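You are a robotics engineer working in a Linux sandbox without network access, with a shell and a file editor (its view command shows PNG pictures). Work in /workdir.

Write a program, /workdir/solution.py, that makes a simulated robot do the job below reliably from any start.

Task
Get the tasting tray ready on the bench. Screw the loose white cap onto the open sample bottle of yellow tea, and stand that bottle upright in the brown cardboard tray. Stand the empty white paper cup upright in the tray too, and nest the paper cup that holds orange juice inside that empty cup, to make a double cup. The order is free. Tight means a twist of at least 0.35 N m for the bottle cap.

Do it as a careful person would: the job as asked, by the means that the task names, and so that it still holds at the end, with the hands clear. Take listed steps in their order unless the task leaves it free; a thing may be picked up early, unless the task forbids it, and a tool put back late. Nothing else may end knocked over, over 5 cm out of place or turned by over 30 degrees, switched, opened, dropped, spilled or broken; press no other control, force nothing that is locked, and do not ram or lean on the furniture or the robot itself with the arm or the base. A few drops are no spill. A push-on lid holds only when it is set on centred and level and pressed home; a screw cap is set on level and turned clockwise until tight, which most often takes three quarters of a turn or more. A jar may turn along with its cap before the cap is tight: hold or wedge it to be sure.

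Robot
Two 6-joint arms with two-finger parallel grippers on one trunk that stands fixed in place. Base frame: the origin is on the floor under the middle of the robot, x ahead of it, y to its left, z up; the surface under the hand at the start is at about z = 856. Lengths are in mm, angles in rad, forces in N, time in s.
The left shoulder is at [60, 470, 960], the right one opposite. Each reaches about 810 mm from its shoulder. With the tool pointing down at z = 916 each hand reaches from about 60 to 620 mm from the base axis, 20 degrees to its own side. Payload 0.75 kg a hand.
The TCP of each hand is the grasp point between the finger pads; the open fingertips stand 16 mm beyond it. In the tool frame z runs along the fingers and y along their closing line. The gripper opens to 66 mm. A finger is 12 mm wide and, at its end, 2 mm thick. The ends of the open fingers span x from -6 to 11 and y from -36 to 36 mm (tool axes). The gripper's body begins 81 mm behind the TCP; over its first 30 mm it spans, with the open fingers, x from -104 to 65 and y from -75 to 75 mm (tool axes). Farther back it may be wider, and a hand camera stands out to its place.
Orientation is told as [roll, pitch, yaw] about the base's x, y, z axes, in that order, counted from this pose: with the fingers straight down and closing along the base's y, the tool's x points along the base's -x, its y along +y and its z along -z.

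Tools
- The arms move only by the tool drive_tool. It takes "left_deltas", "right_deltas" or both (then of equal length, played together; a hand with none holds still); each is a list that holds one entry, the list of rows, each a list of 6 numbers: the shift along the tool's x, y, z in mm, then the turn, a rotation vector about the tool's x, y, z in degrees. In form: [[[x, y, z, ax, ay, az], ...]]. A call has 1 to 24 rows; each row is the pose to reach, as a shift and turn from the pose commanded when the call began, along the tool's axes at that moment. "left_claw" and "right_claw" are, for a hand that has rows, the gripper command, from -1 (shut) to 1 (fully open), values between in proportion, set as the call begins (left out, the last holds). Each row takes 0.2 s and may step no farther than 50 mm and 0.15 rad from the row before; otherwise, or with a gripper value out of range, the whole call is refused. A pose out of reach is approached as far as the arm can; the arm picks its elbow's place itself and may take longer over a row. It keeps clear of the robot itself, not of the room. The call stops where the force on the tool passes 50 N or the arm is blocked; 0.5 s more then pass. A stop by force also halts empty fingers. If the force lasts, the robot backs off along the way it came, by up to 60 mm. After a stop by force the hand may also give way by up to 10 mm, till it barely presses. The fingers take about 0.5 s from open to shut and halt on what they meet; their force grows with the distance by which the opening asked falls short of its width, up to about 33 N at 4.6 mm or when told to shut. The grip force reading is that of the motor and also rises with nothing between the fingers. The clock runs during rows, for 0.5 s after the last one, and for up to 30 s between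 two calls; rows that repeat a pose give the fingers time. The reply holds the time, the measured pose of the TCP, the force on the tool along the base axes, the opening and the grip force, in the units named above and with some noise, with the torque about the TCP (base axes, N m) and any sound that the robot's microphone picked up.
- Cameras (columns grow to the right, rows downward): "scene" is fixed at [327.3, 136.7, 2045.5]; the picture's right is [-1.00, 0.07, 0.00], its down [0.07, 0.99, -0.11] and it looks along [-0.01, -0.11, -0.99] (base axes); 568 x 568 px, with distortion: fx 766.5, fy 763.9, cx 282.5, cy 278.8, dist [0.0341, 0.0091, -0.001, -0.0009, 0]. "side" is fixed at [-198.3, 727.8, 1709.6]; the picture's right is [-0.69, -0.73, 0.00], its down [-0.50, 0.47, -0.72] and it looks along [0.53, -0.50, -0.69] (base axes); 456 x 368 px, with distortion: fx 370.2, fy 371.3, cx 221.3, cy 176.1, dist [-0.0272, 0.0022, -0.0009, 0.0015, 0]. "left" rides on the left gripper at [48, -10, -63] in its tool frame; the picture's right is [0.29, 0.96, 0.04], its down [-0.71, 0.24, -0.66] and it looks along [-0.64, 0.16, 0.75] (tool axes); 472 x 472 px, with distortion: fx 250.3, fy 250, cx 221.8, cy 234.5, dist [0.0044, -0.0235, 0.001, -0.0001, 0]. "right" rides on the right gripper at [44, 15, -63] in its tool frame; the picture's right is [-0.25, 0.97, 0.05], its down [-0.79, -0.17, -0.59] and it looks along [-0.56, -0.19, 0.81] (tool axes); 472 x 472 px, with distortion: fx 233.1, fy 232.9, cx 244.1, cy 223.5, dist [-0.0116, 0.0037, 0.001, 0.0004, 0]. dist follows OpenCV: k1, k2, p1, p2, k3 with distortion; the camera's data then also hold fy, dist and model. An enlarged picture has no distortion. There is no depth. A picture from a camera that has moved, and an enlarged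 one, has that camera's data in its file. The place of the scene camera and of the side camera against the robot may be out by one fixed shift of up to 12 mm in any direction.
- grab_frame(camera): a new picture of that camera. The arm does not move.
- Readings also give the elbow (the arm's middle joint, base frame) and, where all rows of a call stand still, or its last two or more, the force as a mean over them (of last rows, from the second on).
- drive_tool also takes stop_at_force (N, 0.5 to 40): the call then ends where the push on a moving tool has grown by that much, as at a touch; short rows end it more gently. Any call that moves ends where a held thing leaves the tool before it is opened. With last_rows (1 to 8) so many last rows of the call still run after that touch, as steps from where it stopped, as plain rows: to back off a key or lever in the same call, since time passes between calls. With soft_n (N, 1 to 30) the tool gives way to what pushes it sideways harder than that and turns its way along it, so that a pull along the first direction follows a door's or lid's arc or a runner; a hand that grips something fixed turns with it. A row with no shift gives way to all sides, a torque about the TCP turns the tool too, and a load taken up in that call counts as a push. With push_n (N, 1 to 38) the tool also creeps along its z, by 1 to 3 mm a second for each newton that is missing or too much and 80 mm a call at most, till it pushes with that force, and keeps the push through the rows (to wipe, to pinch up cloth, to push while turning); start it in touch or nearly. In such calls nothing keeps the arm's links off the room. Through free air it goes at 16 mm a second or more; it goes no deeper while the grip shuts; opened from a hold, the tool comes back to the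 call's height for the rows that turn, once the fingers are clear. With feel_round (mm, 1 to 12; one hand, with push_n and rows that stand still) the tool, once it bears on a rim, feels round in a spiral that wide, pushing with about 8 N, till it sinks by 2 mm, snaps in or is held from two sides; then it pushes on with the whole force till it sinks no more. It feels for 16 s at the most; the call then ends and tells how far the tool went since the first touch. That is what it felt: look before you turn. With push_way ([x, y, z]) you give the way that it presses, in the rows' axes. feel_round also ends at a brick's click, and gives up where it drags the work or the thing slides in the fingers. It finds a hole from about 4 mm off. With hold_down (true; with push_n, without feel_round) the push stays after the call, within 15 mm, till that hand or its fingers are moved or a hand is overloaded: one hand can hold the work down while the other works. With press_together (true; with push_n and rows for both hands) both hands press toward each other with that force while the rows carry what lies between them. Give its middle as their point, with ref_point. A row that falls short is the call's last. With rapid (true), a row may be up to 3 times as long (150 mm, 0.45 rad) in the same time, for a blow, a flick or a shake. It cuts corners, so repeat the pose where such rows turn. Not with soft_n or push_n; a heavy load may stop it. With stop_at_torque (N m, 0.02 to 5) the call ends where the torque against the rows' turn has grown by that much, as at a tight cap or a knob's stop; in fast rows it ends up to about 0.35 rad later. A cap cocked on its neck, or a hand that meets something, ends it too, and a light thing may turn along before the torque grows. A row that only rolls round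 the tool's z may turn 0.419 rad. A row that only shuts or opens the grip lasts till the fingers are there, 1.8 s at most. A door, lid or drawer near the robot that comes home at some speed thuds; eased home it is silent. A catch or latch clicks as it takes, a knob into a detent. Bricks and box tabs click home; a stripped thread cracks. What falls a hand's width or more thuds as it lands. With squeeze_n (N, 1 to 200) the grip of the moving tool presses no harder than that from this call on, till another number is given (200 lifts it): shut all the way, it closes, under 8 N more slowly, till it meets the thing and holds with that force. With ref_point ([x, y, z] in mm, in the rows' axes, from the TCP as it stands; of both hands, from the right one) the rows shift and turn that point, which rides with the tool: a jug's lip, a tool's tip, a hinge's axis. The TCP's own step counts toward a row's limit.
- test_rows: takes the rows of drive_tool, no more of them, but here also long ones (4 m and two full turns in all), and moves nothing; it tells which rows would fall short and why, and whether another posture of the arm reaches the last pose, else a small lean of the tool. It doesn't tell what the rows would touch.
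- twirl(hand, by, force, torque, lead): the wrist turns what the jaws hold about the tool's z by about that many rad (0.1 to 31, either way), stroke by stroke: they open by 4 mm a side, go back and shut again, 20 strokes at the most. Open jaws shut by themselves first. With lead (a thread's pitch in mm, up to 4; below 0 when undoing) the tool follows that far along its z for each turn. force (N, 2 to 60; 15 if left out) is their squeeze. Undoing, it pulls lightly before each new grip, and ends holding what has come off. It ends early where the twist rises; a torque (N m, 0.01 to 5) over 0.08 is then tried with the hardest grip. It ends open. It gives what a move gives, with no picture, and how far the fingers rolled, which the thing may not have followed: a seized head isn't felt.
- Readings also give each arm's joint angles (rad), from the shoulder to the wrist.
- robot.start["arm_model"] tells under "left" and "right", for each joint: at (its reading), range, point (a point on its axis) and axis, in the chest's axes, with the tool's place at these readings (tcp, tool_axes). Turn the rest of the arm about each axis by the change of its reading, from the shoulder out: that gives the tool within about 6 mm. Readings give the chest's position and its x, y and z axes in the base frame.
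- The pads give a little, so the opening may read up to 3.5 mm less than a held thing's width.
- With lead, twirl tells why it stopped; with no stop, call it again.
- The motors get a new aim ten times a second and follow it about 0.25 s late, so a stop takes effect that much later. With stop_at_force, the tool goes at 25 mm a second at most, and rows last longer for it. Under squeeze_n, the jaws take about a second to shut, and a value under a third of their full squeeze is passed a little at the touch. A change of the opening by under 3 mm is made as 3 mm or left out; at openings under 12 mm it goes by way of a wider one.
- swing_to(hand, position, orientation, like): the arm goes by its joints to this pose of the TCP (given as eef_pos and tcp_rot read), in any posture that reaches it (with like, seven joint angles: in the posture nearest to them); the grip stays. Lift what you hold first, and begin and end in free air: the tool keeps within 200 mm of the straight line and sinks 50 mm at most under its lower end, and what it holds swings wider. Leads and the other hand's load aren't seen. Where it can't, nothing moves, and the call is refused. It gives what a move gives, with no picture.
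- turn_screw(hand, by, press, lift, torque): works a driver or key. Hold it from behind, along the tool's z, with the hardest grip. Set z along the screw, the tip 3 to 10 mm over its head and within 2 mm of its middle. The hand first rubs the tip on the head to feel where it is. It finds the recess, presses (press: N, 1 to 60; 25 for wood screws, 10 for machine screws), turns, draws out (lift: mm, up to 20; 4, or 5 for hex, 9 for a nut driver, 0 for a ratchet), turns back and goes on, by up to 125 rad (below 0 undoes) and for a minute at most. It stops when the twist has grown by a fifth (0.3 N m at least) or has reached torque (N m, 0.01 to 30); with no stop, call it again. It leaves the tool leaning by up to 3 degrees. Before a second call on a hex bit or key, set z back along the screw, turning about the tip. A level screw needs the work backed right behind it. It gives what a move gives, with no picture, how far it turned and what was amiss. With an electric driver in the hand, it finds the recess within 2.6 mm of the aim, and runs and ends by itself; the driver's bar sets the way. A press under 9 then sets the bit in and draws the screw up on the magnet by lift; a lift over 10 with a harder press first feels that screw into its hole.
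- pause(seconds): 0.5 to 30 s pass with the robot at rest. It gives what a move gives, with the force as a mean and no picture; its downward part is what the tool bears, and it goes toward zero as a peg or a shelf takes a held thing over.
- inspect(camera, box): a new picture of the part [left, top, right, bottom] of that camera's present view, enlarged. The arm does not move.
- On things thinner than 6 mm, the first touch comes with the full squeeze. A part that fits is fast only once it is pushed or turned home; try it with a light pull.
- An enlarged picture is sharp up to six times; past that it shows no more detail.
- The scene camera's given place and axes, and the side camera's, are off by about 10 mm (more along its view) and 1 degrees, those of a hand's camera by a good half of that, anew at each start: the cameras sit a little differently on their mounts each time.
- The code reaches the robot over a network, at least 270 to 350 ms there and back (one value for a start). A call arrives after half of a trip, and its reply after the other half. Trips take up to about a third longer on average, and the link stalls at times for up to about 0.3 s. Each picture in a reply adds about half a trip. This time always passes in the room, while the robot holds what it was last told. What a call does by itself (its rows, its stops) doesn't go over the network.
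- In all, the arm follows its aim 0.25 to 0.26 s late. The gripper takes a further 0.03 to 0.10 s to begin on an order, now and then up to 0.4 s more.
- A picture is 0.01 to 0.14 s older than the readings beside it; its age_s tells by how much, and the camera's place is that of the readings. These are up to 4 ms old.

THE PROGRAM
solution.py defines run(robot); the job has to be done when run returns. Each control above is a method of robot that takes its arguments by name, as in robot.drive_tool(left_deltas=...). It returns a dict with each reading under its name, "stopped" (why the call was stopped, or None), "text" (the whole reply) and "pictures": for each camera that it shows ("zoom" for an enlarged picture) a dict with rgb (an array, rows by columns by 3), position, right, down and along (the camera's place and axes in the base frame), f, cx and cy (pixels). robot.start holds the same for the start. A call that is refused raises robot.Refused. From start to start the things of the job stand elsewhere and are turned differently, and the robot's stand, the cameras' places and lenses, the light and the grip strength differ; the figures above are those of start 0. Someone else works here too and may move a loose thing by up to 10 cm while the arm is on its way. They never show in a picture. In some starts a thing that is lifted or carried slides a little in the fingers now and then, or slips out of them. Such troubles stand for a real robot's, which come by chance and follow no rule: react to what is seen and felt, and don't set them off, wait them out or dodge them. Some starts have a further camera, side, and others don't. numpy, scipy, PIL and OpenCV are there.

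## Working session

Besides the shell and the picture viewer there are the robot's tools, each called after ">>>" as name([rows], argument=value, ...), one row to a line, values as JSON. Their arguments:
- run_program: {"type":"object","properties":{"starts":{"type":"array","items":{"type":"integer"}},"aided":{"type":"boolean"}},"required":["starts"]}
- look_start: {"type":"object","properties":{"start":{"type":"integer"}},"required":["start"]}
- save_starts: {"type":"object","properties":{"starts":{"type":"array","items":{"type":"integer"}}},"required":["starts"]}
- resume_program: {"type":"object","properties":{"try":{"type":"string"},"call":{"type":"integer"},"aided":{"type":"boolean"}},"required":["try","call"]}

Start 0 reads:
time: 0.0
left_eef_pos: [316.9, 730.4, 1095.2]
left_tcp_rot: [-0.026, 0.026, 0.0]
left_force: [-0.9, 0.1, -0.1]
left_wrist_torque: [0.09, 0.01, 0.02]
left_grip_width: 66.0
left_grip_force: 0.2
left_joint angles: [-0.791, 0.054, 0.0, 1.388, -0.002, 1.738, -0.792]
left_elbow: [112.9, 523.9, 1256.0]
right_eef_pos: [278.7, -80.6, 1107.3]
right_tcp_rot: [-0.014, 0.007, 0.0]
right_force: [0.7, 0.5, 0.9]
right_wrist_torque: [0.03, -0.04, -0.03]
right_grip_width: 66.0
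right_grip_force: 0.0
right_joint angles: [1.059, 0.367, 0.0, 0.906, 0.0, 1.885, 1.059]
right_elbow: [140.1, -327.9, 1219.0]
chest position: [0.1, -0.1, 959.9]
chest axes: [[1.0, -0.0002, 0.0], [0.0002, 1.0, 0.0], [0.0, 0.0, 1.0]]
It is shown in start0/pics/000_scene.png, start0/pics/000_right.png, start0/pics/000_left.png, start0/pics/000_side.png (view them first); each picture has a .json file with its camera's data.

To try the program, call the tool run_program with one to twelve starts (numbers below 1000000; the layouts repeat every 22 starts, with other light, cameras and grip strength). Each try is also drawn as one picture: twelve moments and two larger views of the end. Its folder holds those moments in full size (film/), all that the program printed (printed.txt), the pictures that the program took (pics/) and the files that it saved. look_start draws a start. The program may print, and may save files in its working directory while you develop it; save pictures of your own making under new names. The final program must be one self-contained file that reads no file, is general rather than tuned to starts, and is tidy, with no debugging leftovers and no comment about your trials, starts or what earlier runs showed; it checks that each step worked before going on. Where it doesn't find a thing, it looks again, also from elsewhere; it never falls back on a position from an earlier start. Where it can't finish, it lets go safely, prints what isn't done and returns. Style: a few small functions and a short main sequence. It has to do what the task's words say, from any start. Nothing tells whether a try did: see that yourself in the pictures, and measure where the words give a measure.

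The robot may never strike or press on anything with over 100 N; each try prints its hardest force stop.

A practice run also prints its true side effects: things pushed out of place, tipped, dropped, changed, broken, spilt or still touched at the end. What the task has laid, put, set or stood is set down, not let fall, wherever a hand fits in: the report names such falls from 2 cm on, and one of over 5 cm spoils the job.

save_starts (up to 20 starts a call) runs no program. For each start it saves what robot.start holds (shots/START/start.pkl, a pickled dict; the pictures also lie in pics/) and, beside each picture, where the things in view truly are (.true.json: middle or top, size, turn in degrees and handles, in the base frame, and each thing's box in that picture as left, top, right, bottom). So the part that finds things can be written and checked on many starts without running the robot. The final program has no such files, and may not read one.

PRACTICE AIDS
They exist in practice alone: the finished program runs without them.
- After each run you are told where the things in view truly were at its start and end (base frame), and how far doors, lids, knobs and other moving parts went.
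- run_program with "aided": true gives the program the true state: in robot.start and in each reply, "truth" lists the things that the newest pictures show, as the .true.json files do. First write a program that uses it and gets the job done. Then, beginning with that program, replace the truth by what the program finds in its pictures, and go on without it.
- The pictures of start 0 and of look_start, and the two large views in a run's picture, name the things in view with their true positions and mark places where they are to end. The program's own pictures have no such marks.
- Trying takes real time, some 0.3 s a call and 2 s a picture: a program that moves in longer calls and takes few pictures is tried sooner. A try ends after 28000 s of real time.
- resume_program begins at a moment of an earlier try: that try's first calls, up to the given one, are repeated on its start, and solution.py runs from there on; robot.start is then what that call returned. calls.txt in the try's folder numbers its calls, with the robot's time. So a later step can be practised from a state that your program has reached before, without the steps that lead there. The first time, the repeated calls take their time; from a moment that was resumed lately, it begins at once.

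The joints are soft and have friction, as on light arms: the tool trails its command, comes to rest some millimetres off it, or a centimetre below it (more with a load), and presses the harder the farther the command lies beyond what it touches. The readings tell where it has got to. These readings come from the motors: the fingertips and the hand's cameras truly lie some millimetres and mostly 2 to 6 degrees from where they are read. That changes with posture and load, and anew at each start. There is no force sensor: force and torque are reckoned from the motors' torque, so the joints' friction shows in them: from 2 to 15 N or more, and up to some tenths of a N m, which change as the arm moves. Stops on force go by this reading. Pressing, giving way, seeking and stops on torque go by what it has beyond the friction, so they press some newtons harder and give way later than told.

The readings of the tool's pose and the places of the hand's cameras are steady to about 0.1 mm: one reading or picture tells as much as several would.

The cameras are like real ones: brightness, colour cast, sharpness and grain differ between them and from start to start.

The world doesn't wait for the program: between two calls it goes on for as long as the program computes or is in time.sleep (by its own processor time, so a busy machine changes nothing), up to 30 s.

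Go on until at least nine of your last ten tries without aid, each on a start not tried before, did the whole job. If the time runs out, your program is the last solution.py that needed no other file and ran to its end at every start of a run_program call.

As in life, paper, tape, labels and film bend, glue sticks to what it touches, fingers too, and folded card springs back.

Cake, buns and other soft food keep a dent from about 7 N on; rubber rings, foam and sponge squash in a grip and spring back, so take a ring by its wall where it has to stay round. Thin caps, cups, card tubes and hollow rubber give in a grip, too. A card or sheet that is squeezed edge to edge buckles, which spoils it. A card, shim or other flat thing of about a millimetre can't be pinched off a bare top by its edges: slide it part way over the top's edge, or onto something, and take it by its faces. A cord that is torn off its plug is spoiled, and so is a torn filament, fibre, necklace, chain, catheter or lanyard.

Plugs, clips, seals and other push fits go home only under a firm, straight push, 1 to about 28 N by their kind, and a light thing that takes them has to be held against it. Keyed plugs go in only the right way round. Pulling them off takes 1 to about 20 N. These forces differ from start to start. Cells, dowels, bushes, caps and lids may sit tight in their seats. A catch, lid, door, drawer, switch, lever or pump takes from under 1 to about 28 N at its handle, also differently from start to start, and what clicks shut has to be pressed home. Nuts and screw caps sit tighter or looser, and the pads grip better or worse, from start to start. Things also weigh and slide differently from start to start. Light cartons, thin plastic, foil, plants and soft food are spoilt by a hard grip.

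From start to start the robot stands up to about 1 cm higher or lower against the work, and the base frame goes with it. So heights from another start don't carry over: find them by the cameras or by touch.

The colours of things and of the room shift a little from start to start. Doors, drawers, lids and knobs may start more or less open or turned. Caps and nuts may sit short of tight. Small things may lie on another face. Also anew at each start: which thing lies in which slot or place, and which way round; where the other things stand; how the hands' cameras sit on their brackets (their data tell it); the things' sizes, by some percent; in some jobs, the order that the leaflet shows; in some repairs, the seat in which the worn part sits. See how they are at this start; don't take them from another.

```bash
cd /workdir; ls -laR . | head -50; cat start0/pics/*.json; nproc; free -g; python3 -c "import cv2, scipy, numpy; print(cv2.__version__, scipy.__version__, numpy.__version__)"; pip list 2>/dev/null
```

```text
.:
total 16
drwxr-xr-x  4 agent agent 4096 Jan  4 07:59 .
drwxr-xr-x 22 root  root  4096 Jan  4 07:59 ..
drwxr-xr-x  2 agent agent 4096 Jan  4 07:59 pics
drwxr-xr-x  3 agent agent 4096 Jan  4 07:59 start0

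./pics:
total 8
drwxr-xr-x 2 agent agent 4096 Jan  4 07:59 .
drwxr-xr-x 4 agent agent 4096 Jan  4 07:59 ..

./start0:
total 12
drwxr-xr-x 3 agent agent 4096 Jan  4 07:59 .
drwxr-xr-x 4 agent agent 4096 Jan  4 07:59 ..
drwxr-xr-x 2 agent agent 4096 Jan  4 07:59 pics

./start0/pics:
total 1368
drwxr-xr-x 2 agent agent   4096 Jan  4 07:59 .
drwxr-xr-x 3 agent agent   4096 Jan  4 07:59 ..
-rw-r--r-- 1 agent agent    274 Jan  1  1970 000_left.json
-rw-r--r-- 1 agent agent 316229 Jan  1  1970 000_left.png
-rw-r--r-- 1 agent agent    274 Jan  1  1970 000_right.json
-rw-r--r-- 1 agent agent 311383 Jan  1  1970 000_right.png
-rw-r--r-- 1 agent agent    273 Jan  1  1970 000_scene.json
-rw-r--r-- 1 agent agent 458292 Jan  1  1970 000_scene.png
-rw-r--r-- 1 agent agent    276 Jan  1  1970 000_side.json
-rw-r--r-- 1 agent agent 280155 Jan  1  1970 000_side.png
{"position": [270.5, 721.4, 1159.6], "right": [-0.2889, 0.9558, -0.0546], "down": [0.7306, 0.257, 0.6326], "along": [0.6187, 0.1428, -0.7725], "f": 250.3, "cx": 221.8, "cy": 234.5, "fy": 250.0, "dist": [0.0044, -0.0235, 0.001, -0.0001, 0], "model": "radial", "age_s": 0.049}{"position": [234.9, -65.5, 1170.7], "right": [0.2496, 0.9658, -0.0695], "down": [0.796, -0.1637, 0.5827], "along": [0.5515, -0.2008, -0.8097], "f": 233.1, "cx": 244.1, "cy": 223.5, "fy": 232.9, "dist": [-0.0116, 0.0037, 0.001, 0.0004, 0], "model": "radial", "age_s": 0.036}{"position": [327.3, 136.7, 2045.5], "right": [-0.9976, 0.0688, 0.0], "down": [0.0684, 0.9916, -0.1096], "along": [-0.0075, -0.1093, -0.994], "f": 766.5, "cx": 282.5, "cy": 278.8, "fy": 763.9, "dist": [0.0341, 0.0091, -0.001, -0.0009, 0], "model": "radial", "age_s": 0.025}{"position": [-198.3, 727.8, 1709.6], "right": [-0.687, -0.7267, 0.0], "down": [-0.5022, 0.4748, -0.7227], "along": [0.5252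, -0.4965, -0.6911], "f": 370.2, "cx": 221.3, "cy": 176.1, "fy": 371.3, "dist": [-0.0272, 0.0022, -0.0009, 0.0015, 0], "model": "radial", "age_s": 0.018}2
               total        used        free      shared  buff/cache   available
Mem:               3           0           3           0           0           3
Swap:              0           0           0
4.12.0 1.16.1 2.3.5
```

View /workdir/start0/pics/000_scene.png

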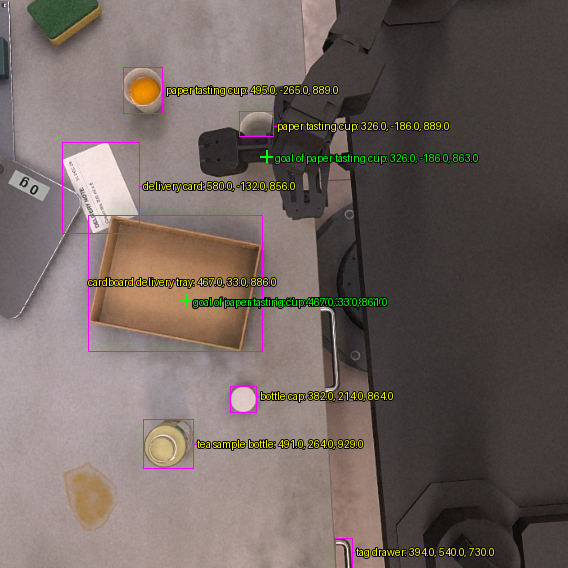

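View /workdir/start0/pics/000_right.png

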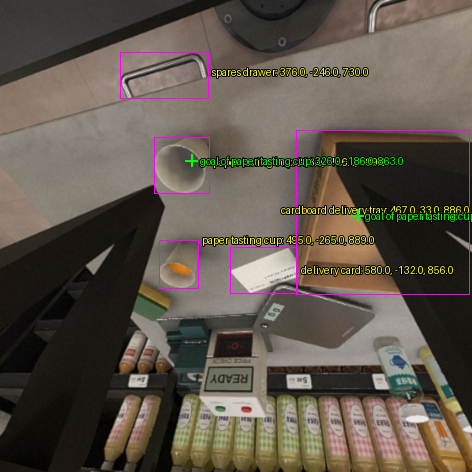

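View /workdir/start0/pics/000_left.png

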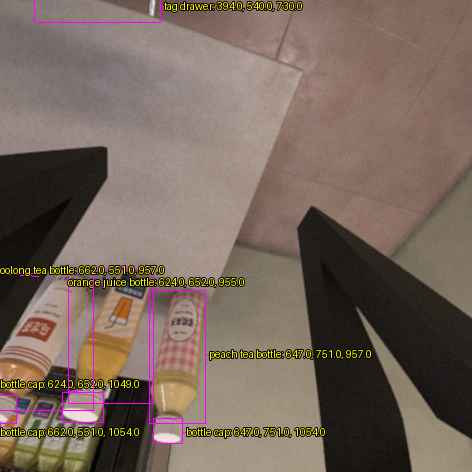

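View /workdir/start0/pics/000_side.png

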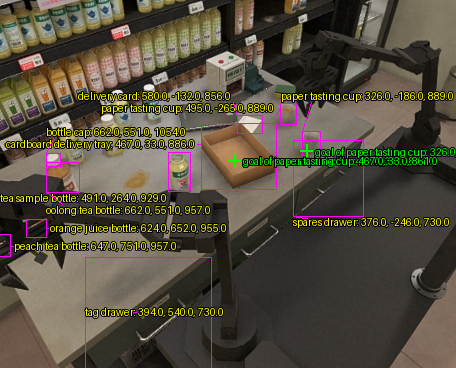

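>>> save_starts(starts=[0,1,2,3,4,5,6,7,8,9,10,11,12,13,14,15,16,17,18,19])

```text
shots/0: start.pkl, pics/000_scene.true.json, pics/000_right.true.json, pics/000_left.true.json, pics/000_side.true.json
shots/1: start.pkl, pics/000_scene.true.json, pics/000_right.true.json, pics/000_left.true.json, pics/000_side.true.json
shots/2: start.pkl, pics/000_scene.true.json, pics/000_right.true.json, pics/000_left.true.json, pics/000_side.true.json
shots/3: start.pkl, pics/000_scene.true.json, pics/000_right.true.json, pics/000_left.true.json, pics/000_side.true.json
shots/4: start.pkl, pics/000_scene.true.json, pics/000_right.true.json, pics/000_left.true.json, pics/000_side.true.json
shots/5: start.pkl, pics/000_scene.true.json, pics/000_right.true.json, pics/000_left.true.json, pics/000_side.true.json
shots/6: start.pkl, pics/000_scene.true.json, pics/000_right.true.json, pics/000_left.true.json, pics/000_side.true.json
shots/7: start.pkl, pics/000_scene.true.json, pics/000_right.true.json, pics/000_left.true.json, pics/000_side.true.json
shots/8: start.pkl, pics/000_scene.true.json, pics/000_right.true.json, pics/000_left.true.json, pics/000_side.true.json
shots/9: start.pkl, pics/000_scene.true.json, pics/000_right.true.json, pics/000_left.true.json, pics/000_side.true.json
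shots/10: start.pkl, pics/000_scene.true.json, pics/000_right.true.json, pics/000_left.true.json, pics/000_side.true.json
shots/11: start.pkl, pics/000_scene.true.json, pics/000_right.true.json, pics/000_left.true.json, pics/000_side.true.json
shots/12: start.pkl, pics/000_scene.true.json, pics/000_right.true.json, pics/000_left.true.json, pics/000_side.true.json
shots/13: start.pkl, pics/000_scene.true.json, pics/000_right.true.json, pics/000_left.true.json, pics/000_side.true.json
shots/14: start.pkl, pics/000_scene.true.json, pics/000_right.true.json, pics/000_left.true.json, pics/000_side.true.json
shots/15: start.pkl, pics/000_scene.true.json, pics/000_right.true.json, pics/000_left.true.json, pics/000_side.true.json
shots/16: start.pkl, pics/000_scene.true.json, pics/000_right.true.json, pics/000_left.true.json, pics/000_side.true.json
shots/17: start.pkl, pics/000_scene.true.json, pics/000_right.true.json, pics/000_left.true.json, pics/000_side.true.json
shots/18: start.pkl, pics/000_scene.true.json, pics/000_right.true.json, pics/000_left.true.json, pics/000_side.true.json
shots/19: start.pkl, pics/000_scene.true.json, pics/000_right.true.json, pics/000_left.true.json, pics/000_side.true.json
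```

```bash
cd /workdir; ls shots shots/0 shots/0/pics; cat shots/0/pics/000_scene.true.json; echo; cat shots/0/pics/000_side.true.json; python3 -c "
import pickle
d=pickle.load(open('shots/0/start.pkl','rb'))
for k,v in d.items():
    if k=='pictures':
        for c,p in v.items(): print(c,{a:(b if a!='rgb' else b.shape) for a,b in p.items()})
    else: print(k,':',v)
"
```

```text
shots:
0
1
10
11
12
13
14
15
16
17
18
19
2
3
4
5
6
7
8
9

shots/0:
pics
start.pkl

shots/0/pics:
000_left.json
000_left.png
000_left.true.json
000_right.json
000_right.png
000_right.true.json
000_scene.json
000_scene.png
000_scene.true.json
000_side.json
000_side.png
000_side.true.json
{"time_s": 0.0, "things": [{"name": "tea sample bottle", "centre": [491.0, 264.0, 929.0], "size": [58.0, 56.0, 146.0], "yaw": -98.0, "tilt": 0, "foot_top_z": [856.0, 1003.0], "box": [143, 419, 193, 468]}, {"name": "delivery tray", "top": [467.0, 33.0, 861.0], "size": [222.0, 156.0], "yaw": -15.0}, {"name": "paper tasting cup", "centre": [326.0, -186.0, 889.0], "size": [59.0, 58.0, 66.0], "yaw": 69.0, "tilt": 0, "foot_top_z": [856.0, 923.0], "box": [239, 111, 273, 136]}, {"name": "paper tasting cup", "centre": [495.0, -265.0, 889.0], "size": [59.0, 58.0, 66.0], "yaw": 23.0, "tilt": 0, "foot_top_z": [856.0, 923.0], "box": [123, 67, 162, 113]}, {"name": "bottle cap", "centre": [624.0, 652.0, 1049.0], "size": [40.0, 39.0, 16.0], "yaw": -101.0, "tilt": 0, "foot_top_z": [1040.0, 1057.0]}, {"name": "cardboard delivery tray", "centre": [467.0, 33.0, 886.0], "size": [228.0, 162.0, 60.0], "yaw": -15.0, "tilt": 0, "foot_top_z": [856.0, 916.0], "box": [88, 215, 262, 351]}, {"name": "bottle cap", "centre": [647.0, 751.0, 1054.0], "size": [34.0, 33.0, 16.0], "yaw": -76.0, "tilt": 0, "foot_top_z": [1045.0, 1062.0]}, {"name":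 "orange juice bottle", "centre": [624.0, 652.0, 955.0], "size": [60.0, 60.0, 198.0], "yaw": -101.0, "tilt": 0, "foot_top_z": [856.0, 1054.0]}, {"name": "peach tea bottle", "centre": [647.0, 751.0, 957.0], "size": [63.0, 61.0, 202.0], "yaw": -76.0, "tilt": 0, "foot_top_z": [856.0, 1059.0]}, {"name": "bottle cap", "centre": [662.0, 551.0, 1054.0], "size": [34.0, 33.0, 16.0], "yaw": -91.0, "tilt": 0, "foot_top_z": [1045.0, 1062.0]}, {"name": "delivery card", "centre": [580.0, -132.0, 856.0], "size": [127.0, 76.0, 0.0], "yaw": -71.0, "tilt": 0, "foot_top_z": [856.0, 857.0], "box": [62, 142, 139, 233]}, {"name": "bottle cap", "centre": [382.0, 214.0, 864.0], "size": [40.0, 39.0, 16.0], "yaw": -98.0, "tilt": 0, "foot_top_z": [856.0, 873.0], "box": [230, 386, 256, 412]}, {"name": "oolong tea bottle", "centre": [662.0, 551.0, 957.0], "size": [63.0, 61.0, 202.0], "yaw": -91.0, "tilt": 0, "foot_top_z": [856.0, 1059.0]}, {"name": "tag drawer", "centre": [394.0, 540.0, 730.0], "handles": [[233.0, 544.0, 726.0]], "moves": "slides", "axis": [-1.0, 0.02, 0.0], "now": 0.0, "shut_open": [0.0, 330.0], "box": [335, 538, 352, 569]}, {"name": "spares drawer", "centre": [376.0, -246.0, 730.0], "handles": [[215.0, -243.0, 726.0]], "moves": "slides", "axis": [-1.0, 0.02, 0.0], "now": 0.0, "shut_open": [0.0, 330.0]}]}
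{"time_s": 0.0, "things": [{"name": "tea sample bottle", "centre": [491.0, 264.0, 929.0], "size": [58.0, 56.0, 146.0], "yaw": -98.0, "tilt": 0, "foot_top_z": [856.0, 1003.0], "box": [168, 152, 190, 191]}, {"name": "delivery tray", "top": [467.0, 33.0, 861.0], "size": [222.0, 156.0], "yaw": -15.0}, {"name": "paper tasting cup", "centre": [326.0, -186.0, 889.0], "size": [59.0, 58.0, 66.0], "yaw": 69.0, "tilt": 0, "foot_top_z": [856.0, 923.0], "box": [302, 131, 320, 155]}, {"name": "paper tasting cup", "centre": [495.0, -265.0, 889.0], "size": [59.0, 58.0, 66.0], "yaw": 23.0, "tilt": 0, "foot_top_z": [856.0, 923.0], "box": [280, 103, 296, 124]}, {"name": "bottle cap", "centre": [624.0, 652.0, 1049.0], "size": [40.0, 39.0, 16.0], "yaw": -101.0, "tilt": 0, "foot_top_z": [1040.0, 1057.0]}, {"name": "cardboard delivery tray", "centre": [467.0, 33.0, 886.0], "size": [228.0, 162.0, 60.0], "yaw": -15.0, "tilt": 0, "foot_top_z": [856.0, 916.0], "box": [201, 123, 276, 189]}, {"name": "bottle cap", "centre": [647.0, 751.0, 1054.0], "size": [34.0, 33.0, 16.0], "yaw": -76.0, "tilt": 0, "foot_top_z": [1045.0, 1062.0]}, {"name": "orange juice bottle", "centre": [624.0, 652.0, 955.0], "size": [60.0, 60.0, 198.0], "yaw": -101.0, "tilt": 0, "foot_top_z": [856.0, 1054.0], "box": [26, 219, 46, 237]}, {"name": "peach tea bottle", "centre": [647.0, 751.0, 957.0], "size": [63.0, 61.0, 202.0], "yaw": -76.0, "tilt": 0, "foot_top_z": [856.0, 1059.0], "box": [-13, 234, 10, 256]}, {"name": "bottle cap", "centre": [662.0, 551.0, 1054.0], "size": [34.0, 33.0, 16.0], "yaw": -91.0, "tilt": 0, "foot_top_z": [1045.0, 1062.0], "box": [46, 153, 60, 166]}, {"name": "delivery card", "centre": [580.0, -132.0, 856.0], "size": [127.0, 76.0, 0.0], "yaw": -71.0, "tilt": 0, "foot_top_z": [856.0, 857.0], "box": [237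, 115, 262, 133]}, {"name": "bottle cap", "centre": [382.0, 214.0, 864.0], "size": [40.0, 39.0, 16.0], "yaw": -98.0, "tilt": 0, "foot_top_z": [856.0, 873.0]}, {"name": "oolong tea bottle", "centre": [662.0, 551.0, 957.0], "size": [63.0, 61.0, 202.0], "yaw": -91.0, "tilt": 0, "foot_top_z": [856.0, 1059.0], "box": [46, 162, 79, 192]}, {"name": "tag drawer", "centre": [394.0, 540.0, 730.0], "handles": [[233.0, 544.0, 726.0]], "moves": "slides", "axis": [-1.0, 0.02, 0.0], "now": 0.0, "shut_open": [0.0, 330.0], "box": [85, 257, 211, 371]}, {"name": "spares drawer", "centre": [376.0, -246.0, 730.0], "handles": [[215.0, -243.0, 726.0]], "moves": "slides", "axis": [-1.0, 0.02, 0.0], "now": 0.0, "shut_open": [0.0, 330.0], "box": [293, 140, 363, 216]}]}stopped : None
text : time: 0.0
left_eef_pos: [316.9, 730.4, 1095.2]
left_tcp_rot: [-0.026, 0.026, 0.0]
left_force: [-0.9, 0.1, -0.1]
left_wrist_torque: [0.09, 0.01, 0.02]
left_grip_width: 66.0
left_grip_force: 0.2
left_joint angles: [-0.791, 0.054, 0.0, 1.388, -0.002, 1.738, -0.792]
left_elbow: [112.9, 523.9, 1256.0]
right_eef_pos: [278.7, -80.6, 1107.3]
right_tcp_rot: [-0.014, 0.007, 0.0]
right_force: [0.7, 0.5, 0.9]
right_wrist_torque: [0.03, -0.04, -0.03]
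right_grip_width: 66.0
right_grip_force: 0.0
right_joint angles: [1.059, 0.367, 0.0, 0.906, 0.0, 1.885, 1.059]
right_elbow: [140.1, -327.9, 1219.0]
chest position: [0.1, -0.1, 959.9]
chest axes: [[1.0, -0.0002, 0.0], [0.0002, 1.0, 0.0], [0.0, 0.0, 1.0]]
time : 0.0
left_eef_pos : [316.9, 730.4, 1095.2]
left_tcp_rot : [-0.026, 0.026, 0.0]
left_force : [-0.9, 0.1, -0.1]
left_wrist_torque : [0.09, 0.01, 0.02]
left_grip_width : 66.0
left_grip_force : 0.2
left_joint angles : [-0.791, 0.054, 0.0, 1.388, -0.002, 1.738, -0.792]
left_elbow : [112.9, 523.9, 1256.0]
right_eef_pos : [278.7, -80.6, 1107.3]
right_tcp_rot : [-0.014, 0.007, 0.0]
right_force : [0.7, 0.5, 0.9]
right_wrist_torque : [0.03, -0.04, -0.03]
right_grip_width : 66.0
right_grip_force : 0.0
right_joint angles : [1.059, 0.367, 0.0, 0.906, 0.0, 1.885, 1.059]
right_elbow : [140.1, -327.9, 1219.0]
chest position : [0.1, -0.1, 959.9]
chest axes : [[1.0, -0.0002, 0.0], [0.0002, 1.0, 0.0], [0.0, 0.0, 1.0]]
scene {'position': array([ 327.3,  136.7, 2045.5]), 'right': array([-0.9976,  0.0688,  0.    ]), 'down': array([ 0.0684,  0.9916, -0.1096]), 'along': array([-0.0075, -0.1093, -0.994 ]), 'f': 766.5, 'cx': 282.5, 'cy': 278.8, 'fy': 763.9, 'dist': array([ 0.0341,  0.0091, -0.001 , -0.0009,  0.    ]), 'model': 'radial', 'age_s': 0.025, 'rgb': (568, 568, 3)}
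right {'position': array([ 234.9,  -65.5, 1170.7]), 'right': array([ 0.2496,  0.9658, -0.0695]), 'down': array([ 0.796 , -0.1637,  0.5827]), 'along': array([ 0.5515, -0.2008, -0.8097]), 'f': 233.1, 'cx': 244.1, 'cy': 223.5, 'fy': 232.9, 'dist': array([-0.0116,  0.0037,  0.001 ,  0.0004,  0.    ]), 'model': 'radial', 'age_s': 0.036, 'rgb': (472, 472, 3)}
left {'position': array([ 270.5,  721.4, 1159.6]), 'right': array([-0.2889,  0.9558, -0.0546]), 'down': array([0.7306, 0.257 , 0.6326]), 'along': array([ 0.6187,  0.1428, -0.7725]), 'f': 250.3, 'cx': 221.8, 'cy': 234.5, 'fy': 250.0, 'dist': array([ 0.0044, -0.0235,  0.001 , -0.0001,  0.    ]), 'model': 'radial', 'age_s': 0.049, 'rgb': (472, 472, 3)}
side {'position': array([-198.3,  727.8, 1709.6]), 'right': array([-0.687 , -0.7267,  0.    ]), 'down': array([-0.5022,  0.4748, -0.7227]), 'along': array([ 0.5252, -0.4965, -0.6911]), 'f': 370.2, 'cx': 221.3, 'cy': 176.1, 'fy': 371.3, 'dist': array([-0.0272,  0.0022, -0.0009,  0.0015,  0.    ]), 'model': 'radial', 'age_s': 0.018, 'rgb': (368, 456, 3)}
arm_model : {'left': {'at': [-0.79133, 0.05428, 0.0, 1.38736, -0.00105, 1.738, -0.79203], 'range': [[-3.05433, 3.05433], [-1.81514, 1.22173], [0.0, 0.0], [0.03491, 3.10669], [-3.05433, 3.05433], [-1.8326, 2.19911], [-3.05433, 3.05433]], 'point': [[60.0, 470.0, -48.1], [60.0, 470.0, 0.0], [60.0, 470.0, 0.0], [113.2, 523.9, 296.3], [252.6, 664.9, 322.1], [322.3, 735.5, 335.0], [319.5, 732.7, 230.3]], 'axis': [[0.0, 0.0, -1.0], [-0.7113, 0.7029, 0.0], [0.0, 0.0, 0.0], [-0.7113, 0.7029, 0.0], [-0.697, -0.7054, -0.1289], [-0.7114, 0.7028, 0.0011], [0.0273, 0.0261, 0.9993]], 'slides': [False, False, False, False, False, False, False], 'tcp': [316.9, 730.3, 135.4], 'tool_axes': [[-0.9996, 0.0001, 0.0265], [-0.0006, 0.9997, -0.0261], [-0.0265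, -0.0261, -0.9993]]}, 'right': {'at': [1.05907, 0.36652, 0.0, 0.90548, 0.00017, 1.88496, 1.05854], 'range': [[-3.05433, 3.05433], [-1.81514, 1.22173], [0.0, 0.0], [0.03491, 3.10669], [-3.05433, 3.05433], [-1.8326, 2.19911], [-3.05433, 3.05433]], 'point': [[60.0, -470.0, -48.0], [60.0, -470.0, 0.0], [60.0, -470.0, 0.0], [139.9, -327.8, 258.7], [233.4, -161.1, 317.6], [280.2, -77.8, 347.1], [279.4, -79.2, 242.3]], 'axis': [[0.0, 0.0, 1.0], [-0.8719, 0.4896, 0.0], [0.0, 0.0, 0.0], [-0.8719, 0.4896, 0.0], [0.4679, 0.8333, 0.2944], [-0.872, 0.4896, 0.0002], [-0.0077, -0.0133, -0.9999]], 'slides': [False, False, False, False, False, False, False], 'tcp': [278.8, -80.5, 147.3], 'tool_axes': [[-1.0, 0.0002, 0.0069], [0.0001, 0.9999, -0.0133], [-0.0069, -0.0133, -0.9999]]}}
```

>>> save_starts(starts=[20,21,22,23,24,25,26,27,28,29,30,31,32,33,34,35,36,37,38,39])

```text
shots/20: start.pkl, pics/000_scene.true.json, pics/000_right.true.json, pics/000_left.true.json, pics/000_side.true.json
shots/21: start.pkl, pics/000_scene.true.json, pics/000_right.true.json, pics/000_left.true.json, pics/000_side.true.json
shots/22: start.pkl, pics/000_scene.true.json, pics/000_right.true.json, pics/000_left.true.json, pics/000_side.true.json
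shots/23: start.pkl, pics/000_scene.true.json, pics/000_right.true.json, pics/000_left.true.json, pics/000_side.true.json
shots/24: start.pkl, pics/000_scene.true.json, pics/000_right.true.json, pics/000_left.true.json, pics/000_side.true.json
shots/25: start.pkl, pics/000_scene.true.json, pics/000_right.true.json, pics/000_left.true.json, pics/000_side.true.json
shots/26: start.pkl, pics/000_scene.true.json, pics/000_right.true.json, pics/000_left.true.json, pics/000_side.true.json
shots/27: start.pkl, pics/000_scene.true.json, pics/000_right.true.json, pics/000_left.true.json, pics/000_side.true.json
shots/28: start.pkl, pics/000_scene.true.json, pics/000_right.true.json, pics/000_left.true.json, pics/000_side.true.json
shots/29: start.pkl, pics/000_scene.true.json, pics/000_right.true.json, pics/000_left.true.json, pics/000_side.true.json
shots/30: start.pkl, pics/000_scene.true.json, pics/000_right.true.json, pics/000_left.true.json, pics/000_side.true.json
shots/31: start.pkl, pics/000_scene.true.json, pics/000_right.true.json, pics/000_left.true.json, pics/000_side.true.json
shots/32: start.pkl, pics/000_scene.true.json, pics/000_right.true.json, pics/000_left.true.json, pics/000_side.true.json
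shots/33: start.pkl, pics/000_scene.true.json, pics/000_right.true.json, pics/000_left.true.json, pics/000_side.true.json
shots/34: start.pkl, pics/000_scene.true.json, pics/000_right.true.json, pics/000_left.true.json, pics/000_side.true.json
shots/35: start.pkl, pics/000_scene.true.json, pics/000_right.true.json, pics/000_left.true.json, pics/000_side.true.json
shots/36: start.pkl, pics/000_scene.true.json, pics/000_right.true.json, pics/000_left.true.json, pics/000_side.true.json
shots/37: start.pkl, pics/000_scene.true.json, pics/000_right.true.json, pics/000_left.true.json, pics/000_side.true.json
shots/38: start.pkl, pics/000_scene.true.json, pics/000_right.true.json, pics/000_left.true.json, pics/000_side.true.json
shots/39: start.pkl, pics/000_scene.true.json, pics/000_right.true.json, pics/000_left.true.json, pics/000_side.true.json
```

```bash
cd /workdir; mkdir -p dev; cat > dev/common.py <<'E'
import pickle, json, glob, os, numpy as np, cv2
def load(s):
    d=pickle.load(open(f'/workdir/shots/{s}/start.pkl','rb'))
    t=json.load(open(f'/workdir/shots/{s}/pics/000_scene.true.json'))['things']
    return d,t
E
python3 - <<'E'
import sys; sys.path.insert(0,'dev')
from common import *
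for s in range(40):
    d,t=load(s)
    print(s,[c for c in ('scene','side','left','right') if c in d], d['scene']['position'], d['scene']['rgb'].shape, d['scene']['f'], d['left_eef_pos'], d['right_eef_pos'])
    if s<24:
      for x in t:
        if x['name'] in('tea sample bottle','paper tasting cup','cardboard delivery tray') or (x['name']=='bottle cap' and x['centre'][2]<900):
            print('    ',x['name'],x['centre'],x['size'],x['yaw'],x['tilt'],x['foot_top_z'], 'box' in x)
for k in range(0,24,6):
    ims=[cv2.resize(load(s)[0]['scene']['rgb'],(568,568)) for s in range(k,k+6)]
    m=np.vstack([np.hstack(ims[:3]),np.hstack(ims[3:])])
    cv2.imwrite(f'dev/m{k}.png',m[:,:,::-1])
E
```

```text
Traceback (most recent call last):
  File "<stdin>", line 5, in <module>
KeyError: 'scene'
```

```bash
cd /workdir; python3 - <<'E'
import sys; sys.path.insert(0,'dev')
from common import *
for s in range(40):
    d,t=load(s); P=d['pictures']
    print(s,[c for c in P], P['scene']['position'], P['scene']['rgb'].shape, P['scene']['f'], d['left_eef_pos'], d['right_eef_pos'])
    if s<24:
      for x in t:
        if x['name'] in('tea sample bottle','paper tasting cup','cardboard delivery tray') or (x['name']=='bottle cap' and x['centre'][2]<900):
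            print('    ',x['name'][:14],x['centre'],x['size'],x['yaw'],x['tilt'],x['foot_top_z'], 'box' in x)
for k in range(0,24,6):
    ims=[cv2.resize(load(s)[0]['pictures']['scene']['rgb'],(568,568)) for s in range(k,k+6)]
    m=np.vstack([np.hstack(ims[:3]),np.hstack(ims[3:])])
    cv2.imwrite(f'dev/m{k}.png',m[:,:,::-1])
E
```

```text
0 ['scene', 'right', 'left', 'side'] [ 327.3  136.7 2045.5] (568, 568, 3) 766.5 [316.9, 730.4, 1095.2] [278.7, -80.6, 1107.3]
     tea sample bot [491.0, 264.0, 929.0] [58.0, 56.0, 146.0] -98.0 0 [856.0, 1003.0] True
     paper tasting  [326.0, -186.0, 889.0] [59.0, 58.0, 66.0] 69.0 0 [856.0, 923.0] True
     paper tasting  [495.0, -265.0, 889.0] [59.0, 58.0, 66.0] 23.0 0 [856.0, 923.0] True
     cardboard deli [467.0, 33.0, 886.0] [228.0, 162.0, 60.0] -15.0 0 [856.0, 916.0] True
     bottle cap [382.0, 214.0, 864.0] [40.0, 39.0, 16.0] -98.0 0 [856.0, 873.0] True
1 ['scene', 'right', 'left', 'side'] [ 617.7   78.2 2137.1] (568, 568, 3) 774.2 [310.4, 171.8, 1107.9] [284.2, -57.1, 1106.3]
     tea sample bot [485.0, 227.0, 929.0] [58.0, 56.0, 146.0] 162.0 0 [855.0, 1002.0] True
     paper tasting  [324.0, -157.0, 889.0] [59.0, 58.0, 66.0] 125.0 0 [855.0, 922.0] True
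     paper tasting  [446.0, -145.0, 889.0] [59.0, 58.0, 66.0] 9.0 0 [855.0, 922.0] True
     bottle cap [327.0, 264.0, 864.0] [40.0, 39.0, 16.0] -38.0 0 [855.0, 872.0] True
     cardboard deli [451.0, 49.0, 885.0] [213.0, 159.0, 59.0] 11.0 0 [855.0, 914.0] True
2 ['scene', 'right', 'left', 'side'] [ 612.4  147.6 2162. ] (568, 568, 3) 761.1 [269.7, 108.0, 1121.2] [260.1, -129.3, 1121.6]
     tea sample bot [436.0, 252.0, 942.0] [58.0, 56.0, 146.0] 58.0 0 [869.0, 1015.0] True
     paper tasting  [387.0, -298.0, 902.0] [59.0, 58.0, 66.0] 57.0 0 [869.0, 935.0] True
     paper tasting  [537.0, -237.0, 902.0] [59.0, 58.0, 66.0] -86.0 0 [869.0, 935.0] True
     bottle cap [348.0, 79.0, 877.0] [40.0, 39.0, 16.0] -79.0 0 [869.0, 885.0] True
     cardboard deli [462.0, -33.0, 897.0] [203.0, 146.0, 57.0] 5.0 0 [869.0, 925.0] True
3 ['scene', 'right', 'left', 'side'] [ 686.   274.4 2079. ] (568, 568, 3) 774.2 [311.0, 171.6, 1104.1] [283.3, -64.2, 1103.6]
     tea sample bot [511.0, 227.0, 925.0] [58.0, 56.0, 146.0] 16.0 0 [852.0, 999.0] True
     paper tasting  [409.0, -107.0, 885.0] [59.0, 58.0, 66.0] -34.0 0 [852.0, 919.0] True
     paper tasting  [518.0, -176.0, 885.0] [59.0, 58.0, 66.0] -97.0 0 [852.0, 919.0] True
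     bottle cap [332.0, 213.0, 860.0] [40.0, 39.0, 16.0] -141.0 0 [852.0, 869.0] True
     cardboard deli [455.0, 46.0, 880.0] [206.0, 156.0, 56.0] 11.0 0 [852.0, 908.0] True
4 ['scene', 'right', 'left', 'side'] [ 377.4   85.6 2040. ] (568, 568, 3) 617.1 [310.7, 737.1, 1100.1] [273.8, -96.9, 1111.0]
     tea sample bot [461.0, 280.0, 932.0] [58.0, 56.0, 146.0] -177.0 0 [859.0, 1005.0] True
     paper tasting  [284.0, -220.0, 892.0] [59.0, 58.0, 66.0] 67.0 0 [859.0, 925.0] True
     paper tasting  [502.0, -224.0, 892.0] [59.0, 58.0, 66.0] -111.0 0 [859.0, 925.0] True
     cardboard deli [435.0, 64.0, 888.0] [233.0, 150.0, 58.0] 2.0 0 [859.0, 917.0] True
     bottle cap [317.0, 207.0, 867.0] [40.0, 39.0, 16.0] -54.0 0 [859.0, 875.0] True
5 ['scene', 'right', 'left', 'side'] [ 446.7  118.8 2155.8] (568, 568, 3) 782.0 [264.7, 119.5, 1108.8] [270.6, -103.9, 1108.2]
     tea sample bot [398.0, 219.0, 930.0] [58.0, 56.0, 146.0] 141.0 0 [856.0, 1003.0] True
     paper tasting  [373.0, -183.0, 890.0] [59.0, 58.0, 66.0] 33.0 0 [856.0, 923.0] True
     paper tasting  [391.0, -295.0, 890.0] [59.0, 58.0, 66.0] 76.0 0 [856.0, 923.0] True
     bottle cap [327.0, 185.0, 865.0] [40.0, 39.0, 16.0] -147.0 0 [856.0, 873.0] True
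     cardboard deli [422.0, 30.0, 882.0] [209.0, 154.0, 51.0] -3.0 0 [856.0, 908.0] True
6 ['scene', 'right', 'left', 'side'] [ 331.4  243.4 2015.7] (568, 568, 3) 797.7 [373.1, 659.2, 1091.6] [341.4, -242.4, 1104.4]
     tea sample bot [468.0, 164.0, 925.0] [58.0, 56.0, 146.0] 158.0 0 [851.0, 998.0] True
     paper tasting  [306.0, -321.0, 885.0] [59.0, 58.0, 66.0] -151.0 0 [851.0, 918.0] True
     paper tasting  [406.0, -323.0, 885.0] [59.0, 58.0, 66.0] 122.0 0 [851.0, 918.0] True
     cardboard deli [431.0, -51.0, 880.0] [211.0, 154.0, 58.0] 14.0 0 [851.0, 909.0] True
     bottle cap [340.0, 69.0, 860.0] [40.0, 39.0, 16.0] -90.0 0 [851.0, 868.0] True
7 ['scene', 'right', 'left', 'side'] [ 323.3  220.1 1843.2] (568, 568, 3) 609.4 [273.9, 97.5, 1120.4] [260.4, -128.0, 1120.0]
     tea sample bot [409.0, 239.0, 941.0] [58.0, 56.0, 146.0] -172.0 0 [868.0, 1014.0] True
     paper tasting  [315.0, -212.0, 901.0] [59.0, 58.0, 66.0] -86.0 0 [868.0, 934.0] True
     paper tasting  [423.0, -176.0, 901.0] [59.0, 58.0, 66.0] -20.0 0 [868.0, 934.0] True
     bottle cap [431.0, 152.0, 876.0] [40.0, 39.0, 16.0] -141.0 0 [868.0, 884.0] True
     cardboard deli [481.0, -42.0, 896.0] [201.0, 159.0, 55.0] -4.0 0 [868.0, 923.0] True
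8 ['scene', 'right', 'left', 'side'] [ 644.9  167.  1975.8] (568, 568, 3) 427.8 [344.3, 700.2, 1098.5] [264.5, -119.8, 1109.9]
     tea sample bot [509.0, 213.0, 931.0] [58.0, 56.0, 146.0] -177.0 0 [858.0, 1004.0] True
     paper tasting  [329.0, -224.0, 891.0] [59.0, 58.0, 66.0] 103.0 0 [858.0, 924.0] True
     paper tasting  [444.0, -273.0, 891.0] [59.0, 58.0, 66.0] -55.0 0 [858.0, 924.0] True
     cardboard deli [442.0, -56.0, 885.0] [209.0, 144.0, 55.0] 11.0 0 [858.0, 913.0] True
     bottle cap [325.0, 171.0, 866.0] [40.0, 39.0, 16.0] -103.0 0 [858.0, 874.0] True
9 ['scene', 'right', 'left', 'side'] [ 371.1  248.8 2158.3] (568, 568, 3) 797.7 [272.9, 100.1, 1137.1] [301.8, -185.8, 1102.8]
     tea sample bot [421.0, 242.0, 923.0] [58.0, 56.0, 146.0] 73.0 0 [850.0, 997.0] True
     paper tasting  [465.0, -242.0, 883.0] [59.0, 58.0, 66.0] 71.0 0 [850.0, 917.0] True
     paper tasting  [365.0, -272.0, 883.0] [59.0, 58.0, 66.0] 148.0 0 [850.0, 917.0] True
     bottle cap [347.0, 79.0, 858.0] [40.0, 39.0, 16.0] -148.0 0 [850.0, 867.0] True
     cardboard deli [488.0, -48.0, 878.0] [215.0, 154.0, 56.0] 5.0 0 [850.0, 906.0] True
10 ['scene', 'right', 'left', 'side'] [ 646.7  238.8 1960. ] (568, 568, 3) 428.8 [324.9, 723.2, 1100.9] [268.3, -111.2, 1136.3]
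     tea sample bot [500.0, 226.0, 936.0] [58.0, 56.0, 146.0] 14.0 0 [862.0, 1009.0] True
     paper tasting  [405.0, -178.0, 896.0] [59.0, 58.0, 66.0] -143.0 0 [862.0, 929.0] True
     paper tasting  [376.0, -257.0, 896.0] [59.0, 58.0, 66.0] 66.0 0 [862.0, 929.0] True
     cardboard deli [431.0, -5.0, 890.0] [215.0, 157.0, 56.0] 9.0 0 [862.0, 919.0] True
11 ['scene', 'right', 'left', 'side'] [ 664.    79.5 1918.8] (568, 568, 3) 774.2 [332.6, 714.2, 1094.4] [271.5, -102.3, 1105.9]
     tea sample bot [443.0, 237.0, 927.0] [58.0, 56.0, 146.0] 87.0 0 [854.0, 1000.0] True
     paper tasting  [354.0, -191.0, 887.0] [59.0, 58.0, 66.0] 4.0 0 [854.0, 920.0] True
     paper tasting  [308.0, -252.0, 887.0] [59.0, 58.0, 66.0] 83.0 0 [854.0, 920.0] True
     cardboard deli [426.0, -15.0, 880.0] [213.0, 143.0, 52.0] -5.0 0 [854.0, 906.0] True
     bottle cap [336.0, 129.0, 862.0] [40.0, 39.0, 16.0] -97.0 0 [854.0, 870.0] True
12 ['scene', 'right', 'left', 'side'] [ 297.4  191.6 2231. ] (568, 568, 3) 774.2 [267.5, 112.5, 1120.5] [278.0, -84.1, 1119.8]
     tea sample bot [404.0, 323.0, 941.0] [58.0, 56.0, 146.0] 142.0 0 [867.0, 1014.0] True
     paper tasting  [320.0, -220.0, 901.0] [59.0, 58.0, 66.0] -152.0 0 [867.0, 934.0] True
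     paper tasting  [474.0, -208.0, 901.0] [59.0, 58.0, 66.0] -82.0 0 [867.0, 934.0] True
     bottle cap [347.0, 212.0, 876.0] [40.0, 39.0, 16.0] -72.0 0 [867.0, 884.0] True
     cardboard deli [422.0, 20.0, 896.0] [212.0, 149.0, 56.0] 11.0 0 [867.0, 924.0] True
13 ['scene', 'right', 'left', 'side'] [ 361.5  239.5 1829.4] (568, 568, 3) 551.1 [287.5, 206.9, 1144.4] [286.3, -49.7, 1114.6]
     tea sample bot [461.0, 296.0, 937.0] [58.0, 56.0, 146.0] -61.0 0 [864.0, 1010.0] True
     paper tasting  [361.0, -103.0, 897.0] [59.0, 58.0, 66.0] -177.0 0 [864.0, 930.0] True
     paper tasting  [332.0, -19.0, 897.0] [59.0, 58.0, 66.0] -159.0 0 [864.0, 930.0] True
     bottle cap [351.0, 245.0, 872.0] [40.0, 39.0, 16.0] -126.0 0 [864.0, 880.0] True
     cardboard deli [460.0, 118.0, 893.0] [199.0, 157.0, 59.0] 0.0 0 [864.0, 923.0] True
14 ['scene', 'right', 'left', 'side'] [ 390.   155.1 1959.5] (568, 568, 3) 748.4 [300.1, 469.9, 1157.4] [303.1, -289.5, 1146.9]
     tea sample bot [419.0, 33.0, 938.0] [58.0, 56.0, 146.0] -65.0 0 [864.0, 1011.0] True
     paper tasting  [348.0, -303.0, 898.0] [59.0, 58.0, 66.0] -49.0 0 [864.0, 931.0] True
     paper tasting  [464.0, -321.0, 898.0] [59.0, 58.0, 66.0] -125.0 0 [864.0, 931.0] True
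     cardboard deli [429.0, -100.0, 894.0] [205.0, 146.0, 59.0] -12.0 0 [864.0, 923.0] True
     bottle cap [315.0, 37.0, 873.0] [40.0, 39.0, 16.0] -108.0 0 [864.0, 881.0] True
15 ['scene', 'right', 'left', 'side'] [ 364.1   69.4 1993.5] (568, 568, 3) 627.9 [323.6, 724.2, 1098.2] [268.9, -109.7, 1109.1]
     tea sample bot [457.0, 242.0, 931.0] [58.0, 56.0, 146.0] 174.0 0 [858.0, 1004.0] True
     paper tasting  [356.0, -231.0, 891.0] [59.0, 58.0, 66.0] 95.0 0 [858.0, 924.0] True
     paper tasting  [459.0, -155.0, 891.0] [59.0, 58.0, 66.0] -9.0 0 [858.0, 924.0] True
     cardboard deli [468.0, -20.0, 885.0] [204.0, 140.0, 55.0] 10.0 0 [858.0, 913.0] True
     bottle cap [345.0, 177.0, 866.0] [40.0, 39.0, 16.0] -130.0 0 [858.0, 874.0] True
16 ['scene', 'right', 'left', 'side'] [ 588.3  383.9 1942.7] (568, 568, 3) 463.6 [244.0, 665.5, 1113.5] [271.1, -103.0, 1118.2]
     tea sample bot [481.0, 246.0, 940.0] [58.0, 56.0, 146.0] 25.0 0 [866.0, 1013.0] True
     paper tasting  [431.0, -138.0, 900.0] [59.0, 58.0, 66.0] 176.0 0 [866.0, 933.0] True
     paper tasting  [404.0, -234.0, 900.0] [59.0, 58.0, 66.0] -23.0 0 [866.0, 933.0] True
     cardboard deli [524.0, 44.0, 895.0] [220.0, 147.0, 57.0] 3.0 0 [866.0, 924.0] True
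     bottle cap [391.0, 232.0, 875.0] [40.0, 39.0, 16.0] -34.0 0 [866.0, 883.0] True
17 ['scene', 'right', 'left', 'side'] [ 455.    95.5 2181.1] (568, 568, 3) 782.0 [313.9, 165.2, 1120.1] [287.3, -43.7, 1119.4]
     tea sample bot [433.0, 310.0, 941.0] [58.0, 56.0, 146.0] -131.0 0 [868.0, 1014.0] True
     paper tasting  [373.0, -110.0, 901.0] [59.0, 58.0, 66.0] -35.0 0 [868.0, 934.0] True
     paper tasting  [421.0, -179.0, 901.0] [59.0, 58.0, 66.0] -118.0 0 [868.0, 934.0] True
     bottle cap [334.0, 266.0, 876.0] [40.0, 39.0, 16.0] -48.0 0 [868.0, 884.0] True
     cardboard deli [461.0, 19.0, 897.0] [220.0, 152.0, 58.0] -13.0 0 [868.0, 926.0] True
18 ['scene', 'right', 'left', 'side'] [ 351.6  139.8 2188.1] (568, 568, 3) 797.7 [281.5, 72.1, 1111.0] [262.9, -122.9, 1111.6]
     tea sample bot [419.0, 246.0, 932.0] [58.0, 56.0, 146.0] 144.0 0 [859.0, 1006.0] True
     paper tasting  [328.0, -236.0, 892.0] [59.0, 58.0, 66.0] -44.0 0 [859.0, 926.0] True
     paper tasting  [433.0, -270.0, 892.0] [59.0, 58.0, 66.0] 113.0 0 [859.0, 926.0] True
     bottle cap [303.0, 94.0, 867.0] [40.0, 39.0, 16.0] -34.0 0 [859.0, 876.0] True
     cardboard deli [420.0, -69.0, 887.0] [208.0, 155.0, 56.0] -9.0 0 [859.0, 915.0] True
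19 ['scene', 'right', 'left', 'side'] [ 600.5  123.5 1916.8] (568, 568, 3) 671.3 [396.1, 470.2, 1115.4] [304.4, -180.8, 1120.6]
     tea sample bot [498.0, 171.0, 942.0] [58.0, 56.0, 146.0] -78.0 0 [868.0, 1015.0] True
     paper tasting  [416.0, -241.0, 902.0] [59.0, 58.0, 66.0] -99.0 0 [868.0, 935.0] True
     paper tasting  [327.0, -366.0, 902.0] [59.0, 58.0, 66.0] 50.0 0 [868.0, 935.0] True
     cardboard deli [448.0, -122.0, 898.0] [199.0, 158.0, 59.0] -13.0 0 [868.0, 928.0] True
     bottle cap [414.0, 34.0, 877.0] [40.0, 39.0, 16.0] -82.0 0 [868.0, 885.0] True
20 ['scene', 'right', 'left', 'side'] [ 610.5  127.2 1935.8] (568, 568, 3) 733.8 [318.3, 729.5, 1094.8] [271.5, -103.0, 1106.5]
     tea sample bot [436.0, 256.0, 929.0] [58.0, 56.0, 146.0] 17.0 0 [855.0, 1002.0] True
     paper tasting  [370.0, -219.0, 889.0] [59.0, 58.0, 66.0] 131.0 0 [855.0, 922.0] True
     paper tasting  [454.0, -163.0, 889.0] [59.0, 58.0, 66.0] -12.0 0 [855.0, 922.0] True
     cardboard deli [457.0, -12.0, 883.0] [217.0, 140.0, 55.0] 8.0 0 [855.0, 910.0] True
     bottle cap [302.0, 186.0, 864.0] [40.0, 39.0, 16.0] -43.0 0 [855.0, 872.0] True
21 ['scene', 'right', 'left', 'side'] [ 556.7  322.5 2004.4] (568, 568, 3) 418.8 [281.3, 754.8, 1106.8] [284.1, -60.0, 1108.4]
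     tea sample bot [535.0, 302.0, 930.0] [58.0, 56.0, 146.0] 136.0 0 [857.0, 1003.0] True
     paper tasting  [379.0, -209.0, 890.0] [59.0, 58.0, 66.0] 162.0 0 [857.0, 923.0] True
     paper tasting  [469.0, -111.0, 890.0] [59.0, 58.0, 66.0] -98.0 0 [857.0, 923.0] True
     cardboard deli [455.0, 90.0, 884.0] [207.0, 151.0, 54.0] -1.0 0 [857.0, 911.0] True
     bottle cap [338.0, 297.0, 865.0] [40.0, 39.0, 16.0] -48.0 0 [857.0, 873.0] True
22 ['scene', 'right', 'left', 'side'] [ 699.4  386.2 1964.8] (568, 568, 3) 450.0 [317.0, 730.2, 1095.1] [278.9, -80.2, 1107.3]
     tea sample bot [491.0, 264.0, 929.0] [58.0, 56.0, 146.0] -98.0 0 [856.0, 1003.0] True
     paper tasting  [326.0, -186.0, 889.0] [59.0, 58.0, 66.0] 69.0 0 [856.0, 923.0] True
     paper tasting  [495.0, -265.0, 889.0] [59.0, 58.0, 66.0] 23.0 0 [856.0, 923.0] True
     cardboard deli [467.0, 33.0, 886.0] [228.0, 162.0, 60.0] -15.0 0 [856.0, 916.0] True
     bottle cap [382.0, 214.0, 864.0] [40.0, 39.0, 16.0] -98.0 0 [856.0, 873.0] True
23 ['scene', 'right', 'left', 'side'] [ 546.7  200.7 1971.4] (568, 568, 3) 706.7 [301.0, 745.1, 1094.9] [269.6, -105.6, 1139.1]
     tea sample bot [485.0, 227.0, 929.0] [58.0, 56.0, 146.0] 162.0 0 [855.0, 1002.0] True
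     paper tasting  [324.0, -157.0, 889.0] [59.0, 58.0, 66.0] 125.0 0 [855.0, 922.0] True
     paper tasting  [446.0, -145.0, 889.0] [59.0, 58.0, 66.0] 9.0 0 [855.0, 922.0] True
     cardboard deli [451.0, 49.0, 885.0] [213.0, 159.0, 59.0] 11.0 0 [855.0, 914.0] True
24 ['scene', 'right', 'left', 'side'] [ 521.8  231.8 1792.9] (568, 568, 3) 548.7 [278.1, 85.3, 1121.2] [262.3, -124.6, 1121.2]
25 ['scene', 'right', 'left', 'side'] [ 403.8  361.1 1973.4] (568, 568, 3) 774.2 [239.2, 670.1, 1122.0] [270.7, -104.6, 1104.0]
26 ['scene', 'right', 'left', 'side'] [ 514.8  -82.2 2208.2] (568, 568, 3) 759.3 [298.7, 191.2, 1111.9] [268.1, -111.3, 1111.2]
27 ['scene', 'right', 'left', 'side'] [ 284.1   98.6 2167.6] (568, 568, 3) 766.5 [277.5, 85.4, 1108.0] [308.6, -174.0, 1108.9]
28 ['scene', 'right', 'left', 'side'] [ 624.3   12.2 2126.5] (568, 568, 3) 759.0 [288.3, 35.5, 1102.4] [308.6, -174.1, 1104.1]
29 ['scene', 'right', 'left', 'side'] [ 372.7  309.6 1812.9] (568, 568, 3) 629.7 [261.0, 128.1, 1120.7] [270.9, -103.5, 1119.3]
30 ['scene', 'right', 'left', 'side'] [ 355.   101.4 2002.5] (568, 568, 3) 655.6 [269.5, 638.9, 1128.0] [269.7, -106.3, 1109.7]
31 ['scene', 'right', 'left', 'side'] [ 502.1  373.8 2109.9] (568, 568, 3) 759.0 [274.1, 96.8, 1102.4] [304.2, -182.0, 1102.8]
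32 ['scene', 'right', 'left', 'side'] [ 491.3  337.6 2001.2] (568, 568, 3) 716.5 [324.9, 723.1, 1101.2] [271.2, -103.9, 1113.3]
33 ['scene', 'right', 'left', 'side'] [ 537.7   91.8 2140.8] (568, 568, 3) 766.5 [270.8, 104.4, 1138.0] [260.5, -128.0, 1139.8]
34 ['scene', 'right', 'left', 'side'] [ 531.   176.2 2211. ] (568, 568, 3) 774.2 [297.5, 193.5, 1121.2] [275.5, -91.7, 1119.9]
35 ['scene', 'right', 'left', 'side'] [ 503.6  198.1 1817.7] (568, 568, 3) 622.4 [291.4, 201.4, 1149.8] [282.6, -65.9, 1114.7]
36 ['scene', 'right', 'left', 'side'] [ 510.5  129.6 1943.3] (568, 568, 3) 701.9 [396.4, 469.6, 1114.8] [308.0, -284.2, 1117.7]
37 ['scene', 'right', 'left', 'side'] [ 517.8  252.1 1769.4] (568, 568, 3) 577.0 [311.9, 169.1, 1109.7] [267.9, -111.2, 1109.2]
38 ['scene', 'right', 'left', 'side'] [ 528.6  283.8 1774.9] (568, 568, 3) 633.0 [309.1, 175.0, 1156.0] [268.3, -110.3, 1118.5]
39 ['scene', 'right', 'left', 'side'] [ 482.3  142.7 1819.7] (568, 568, 3) 641.4 [330.7, 256.7, 1120.9] [289.3, -36.6, 1119.0]
```

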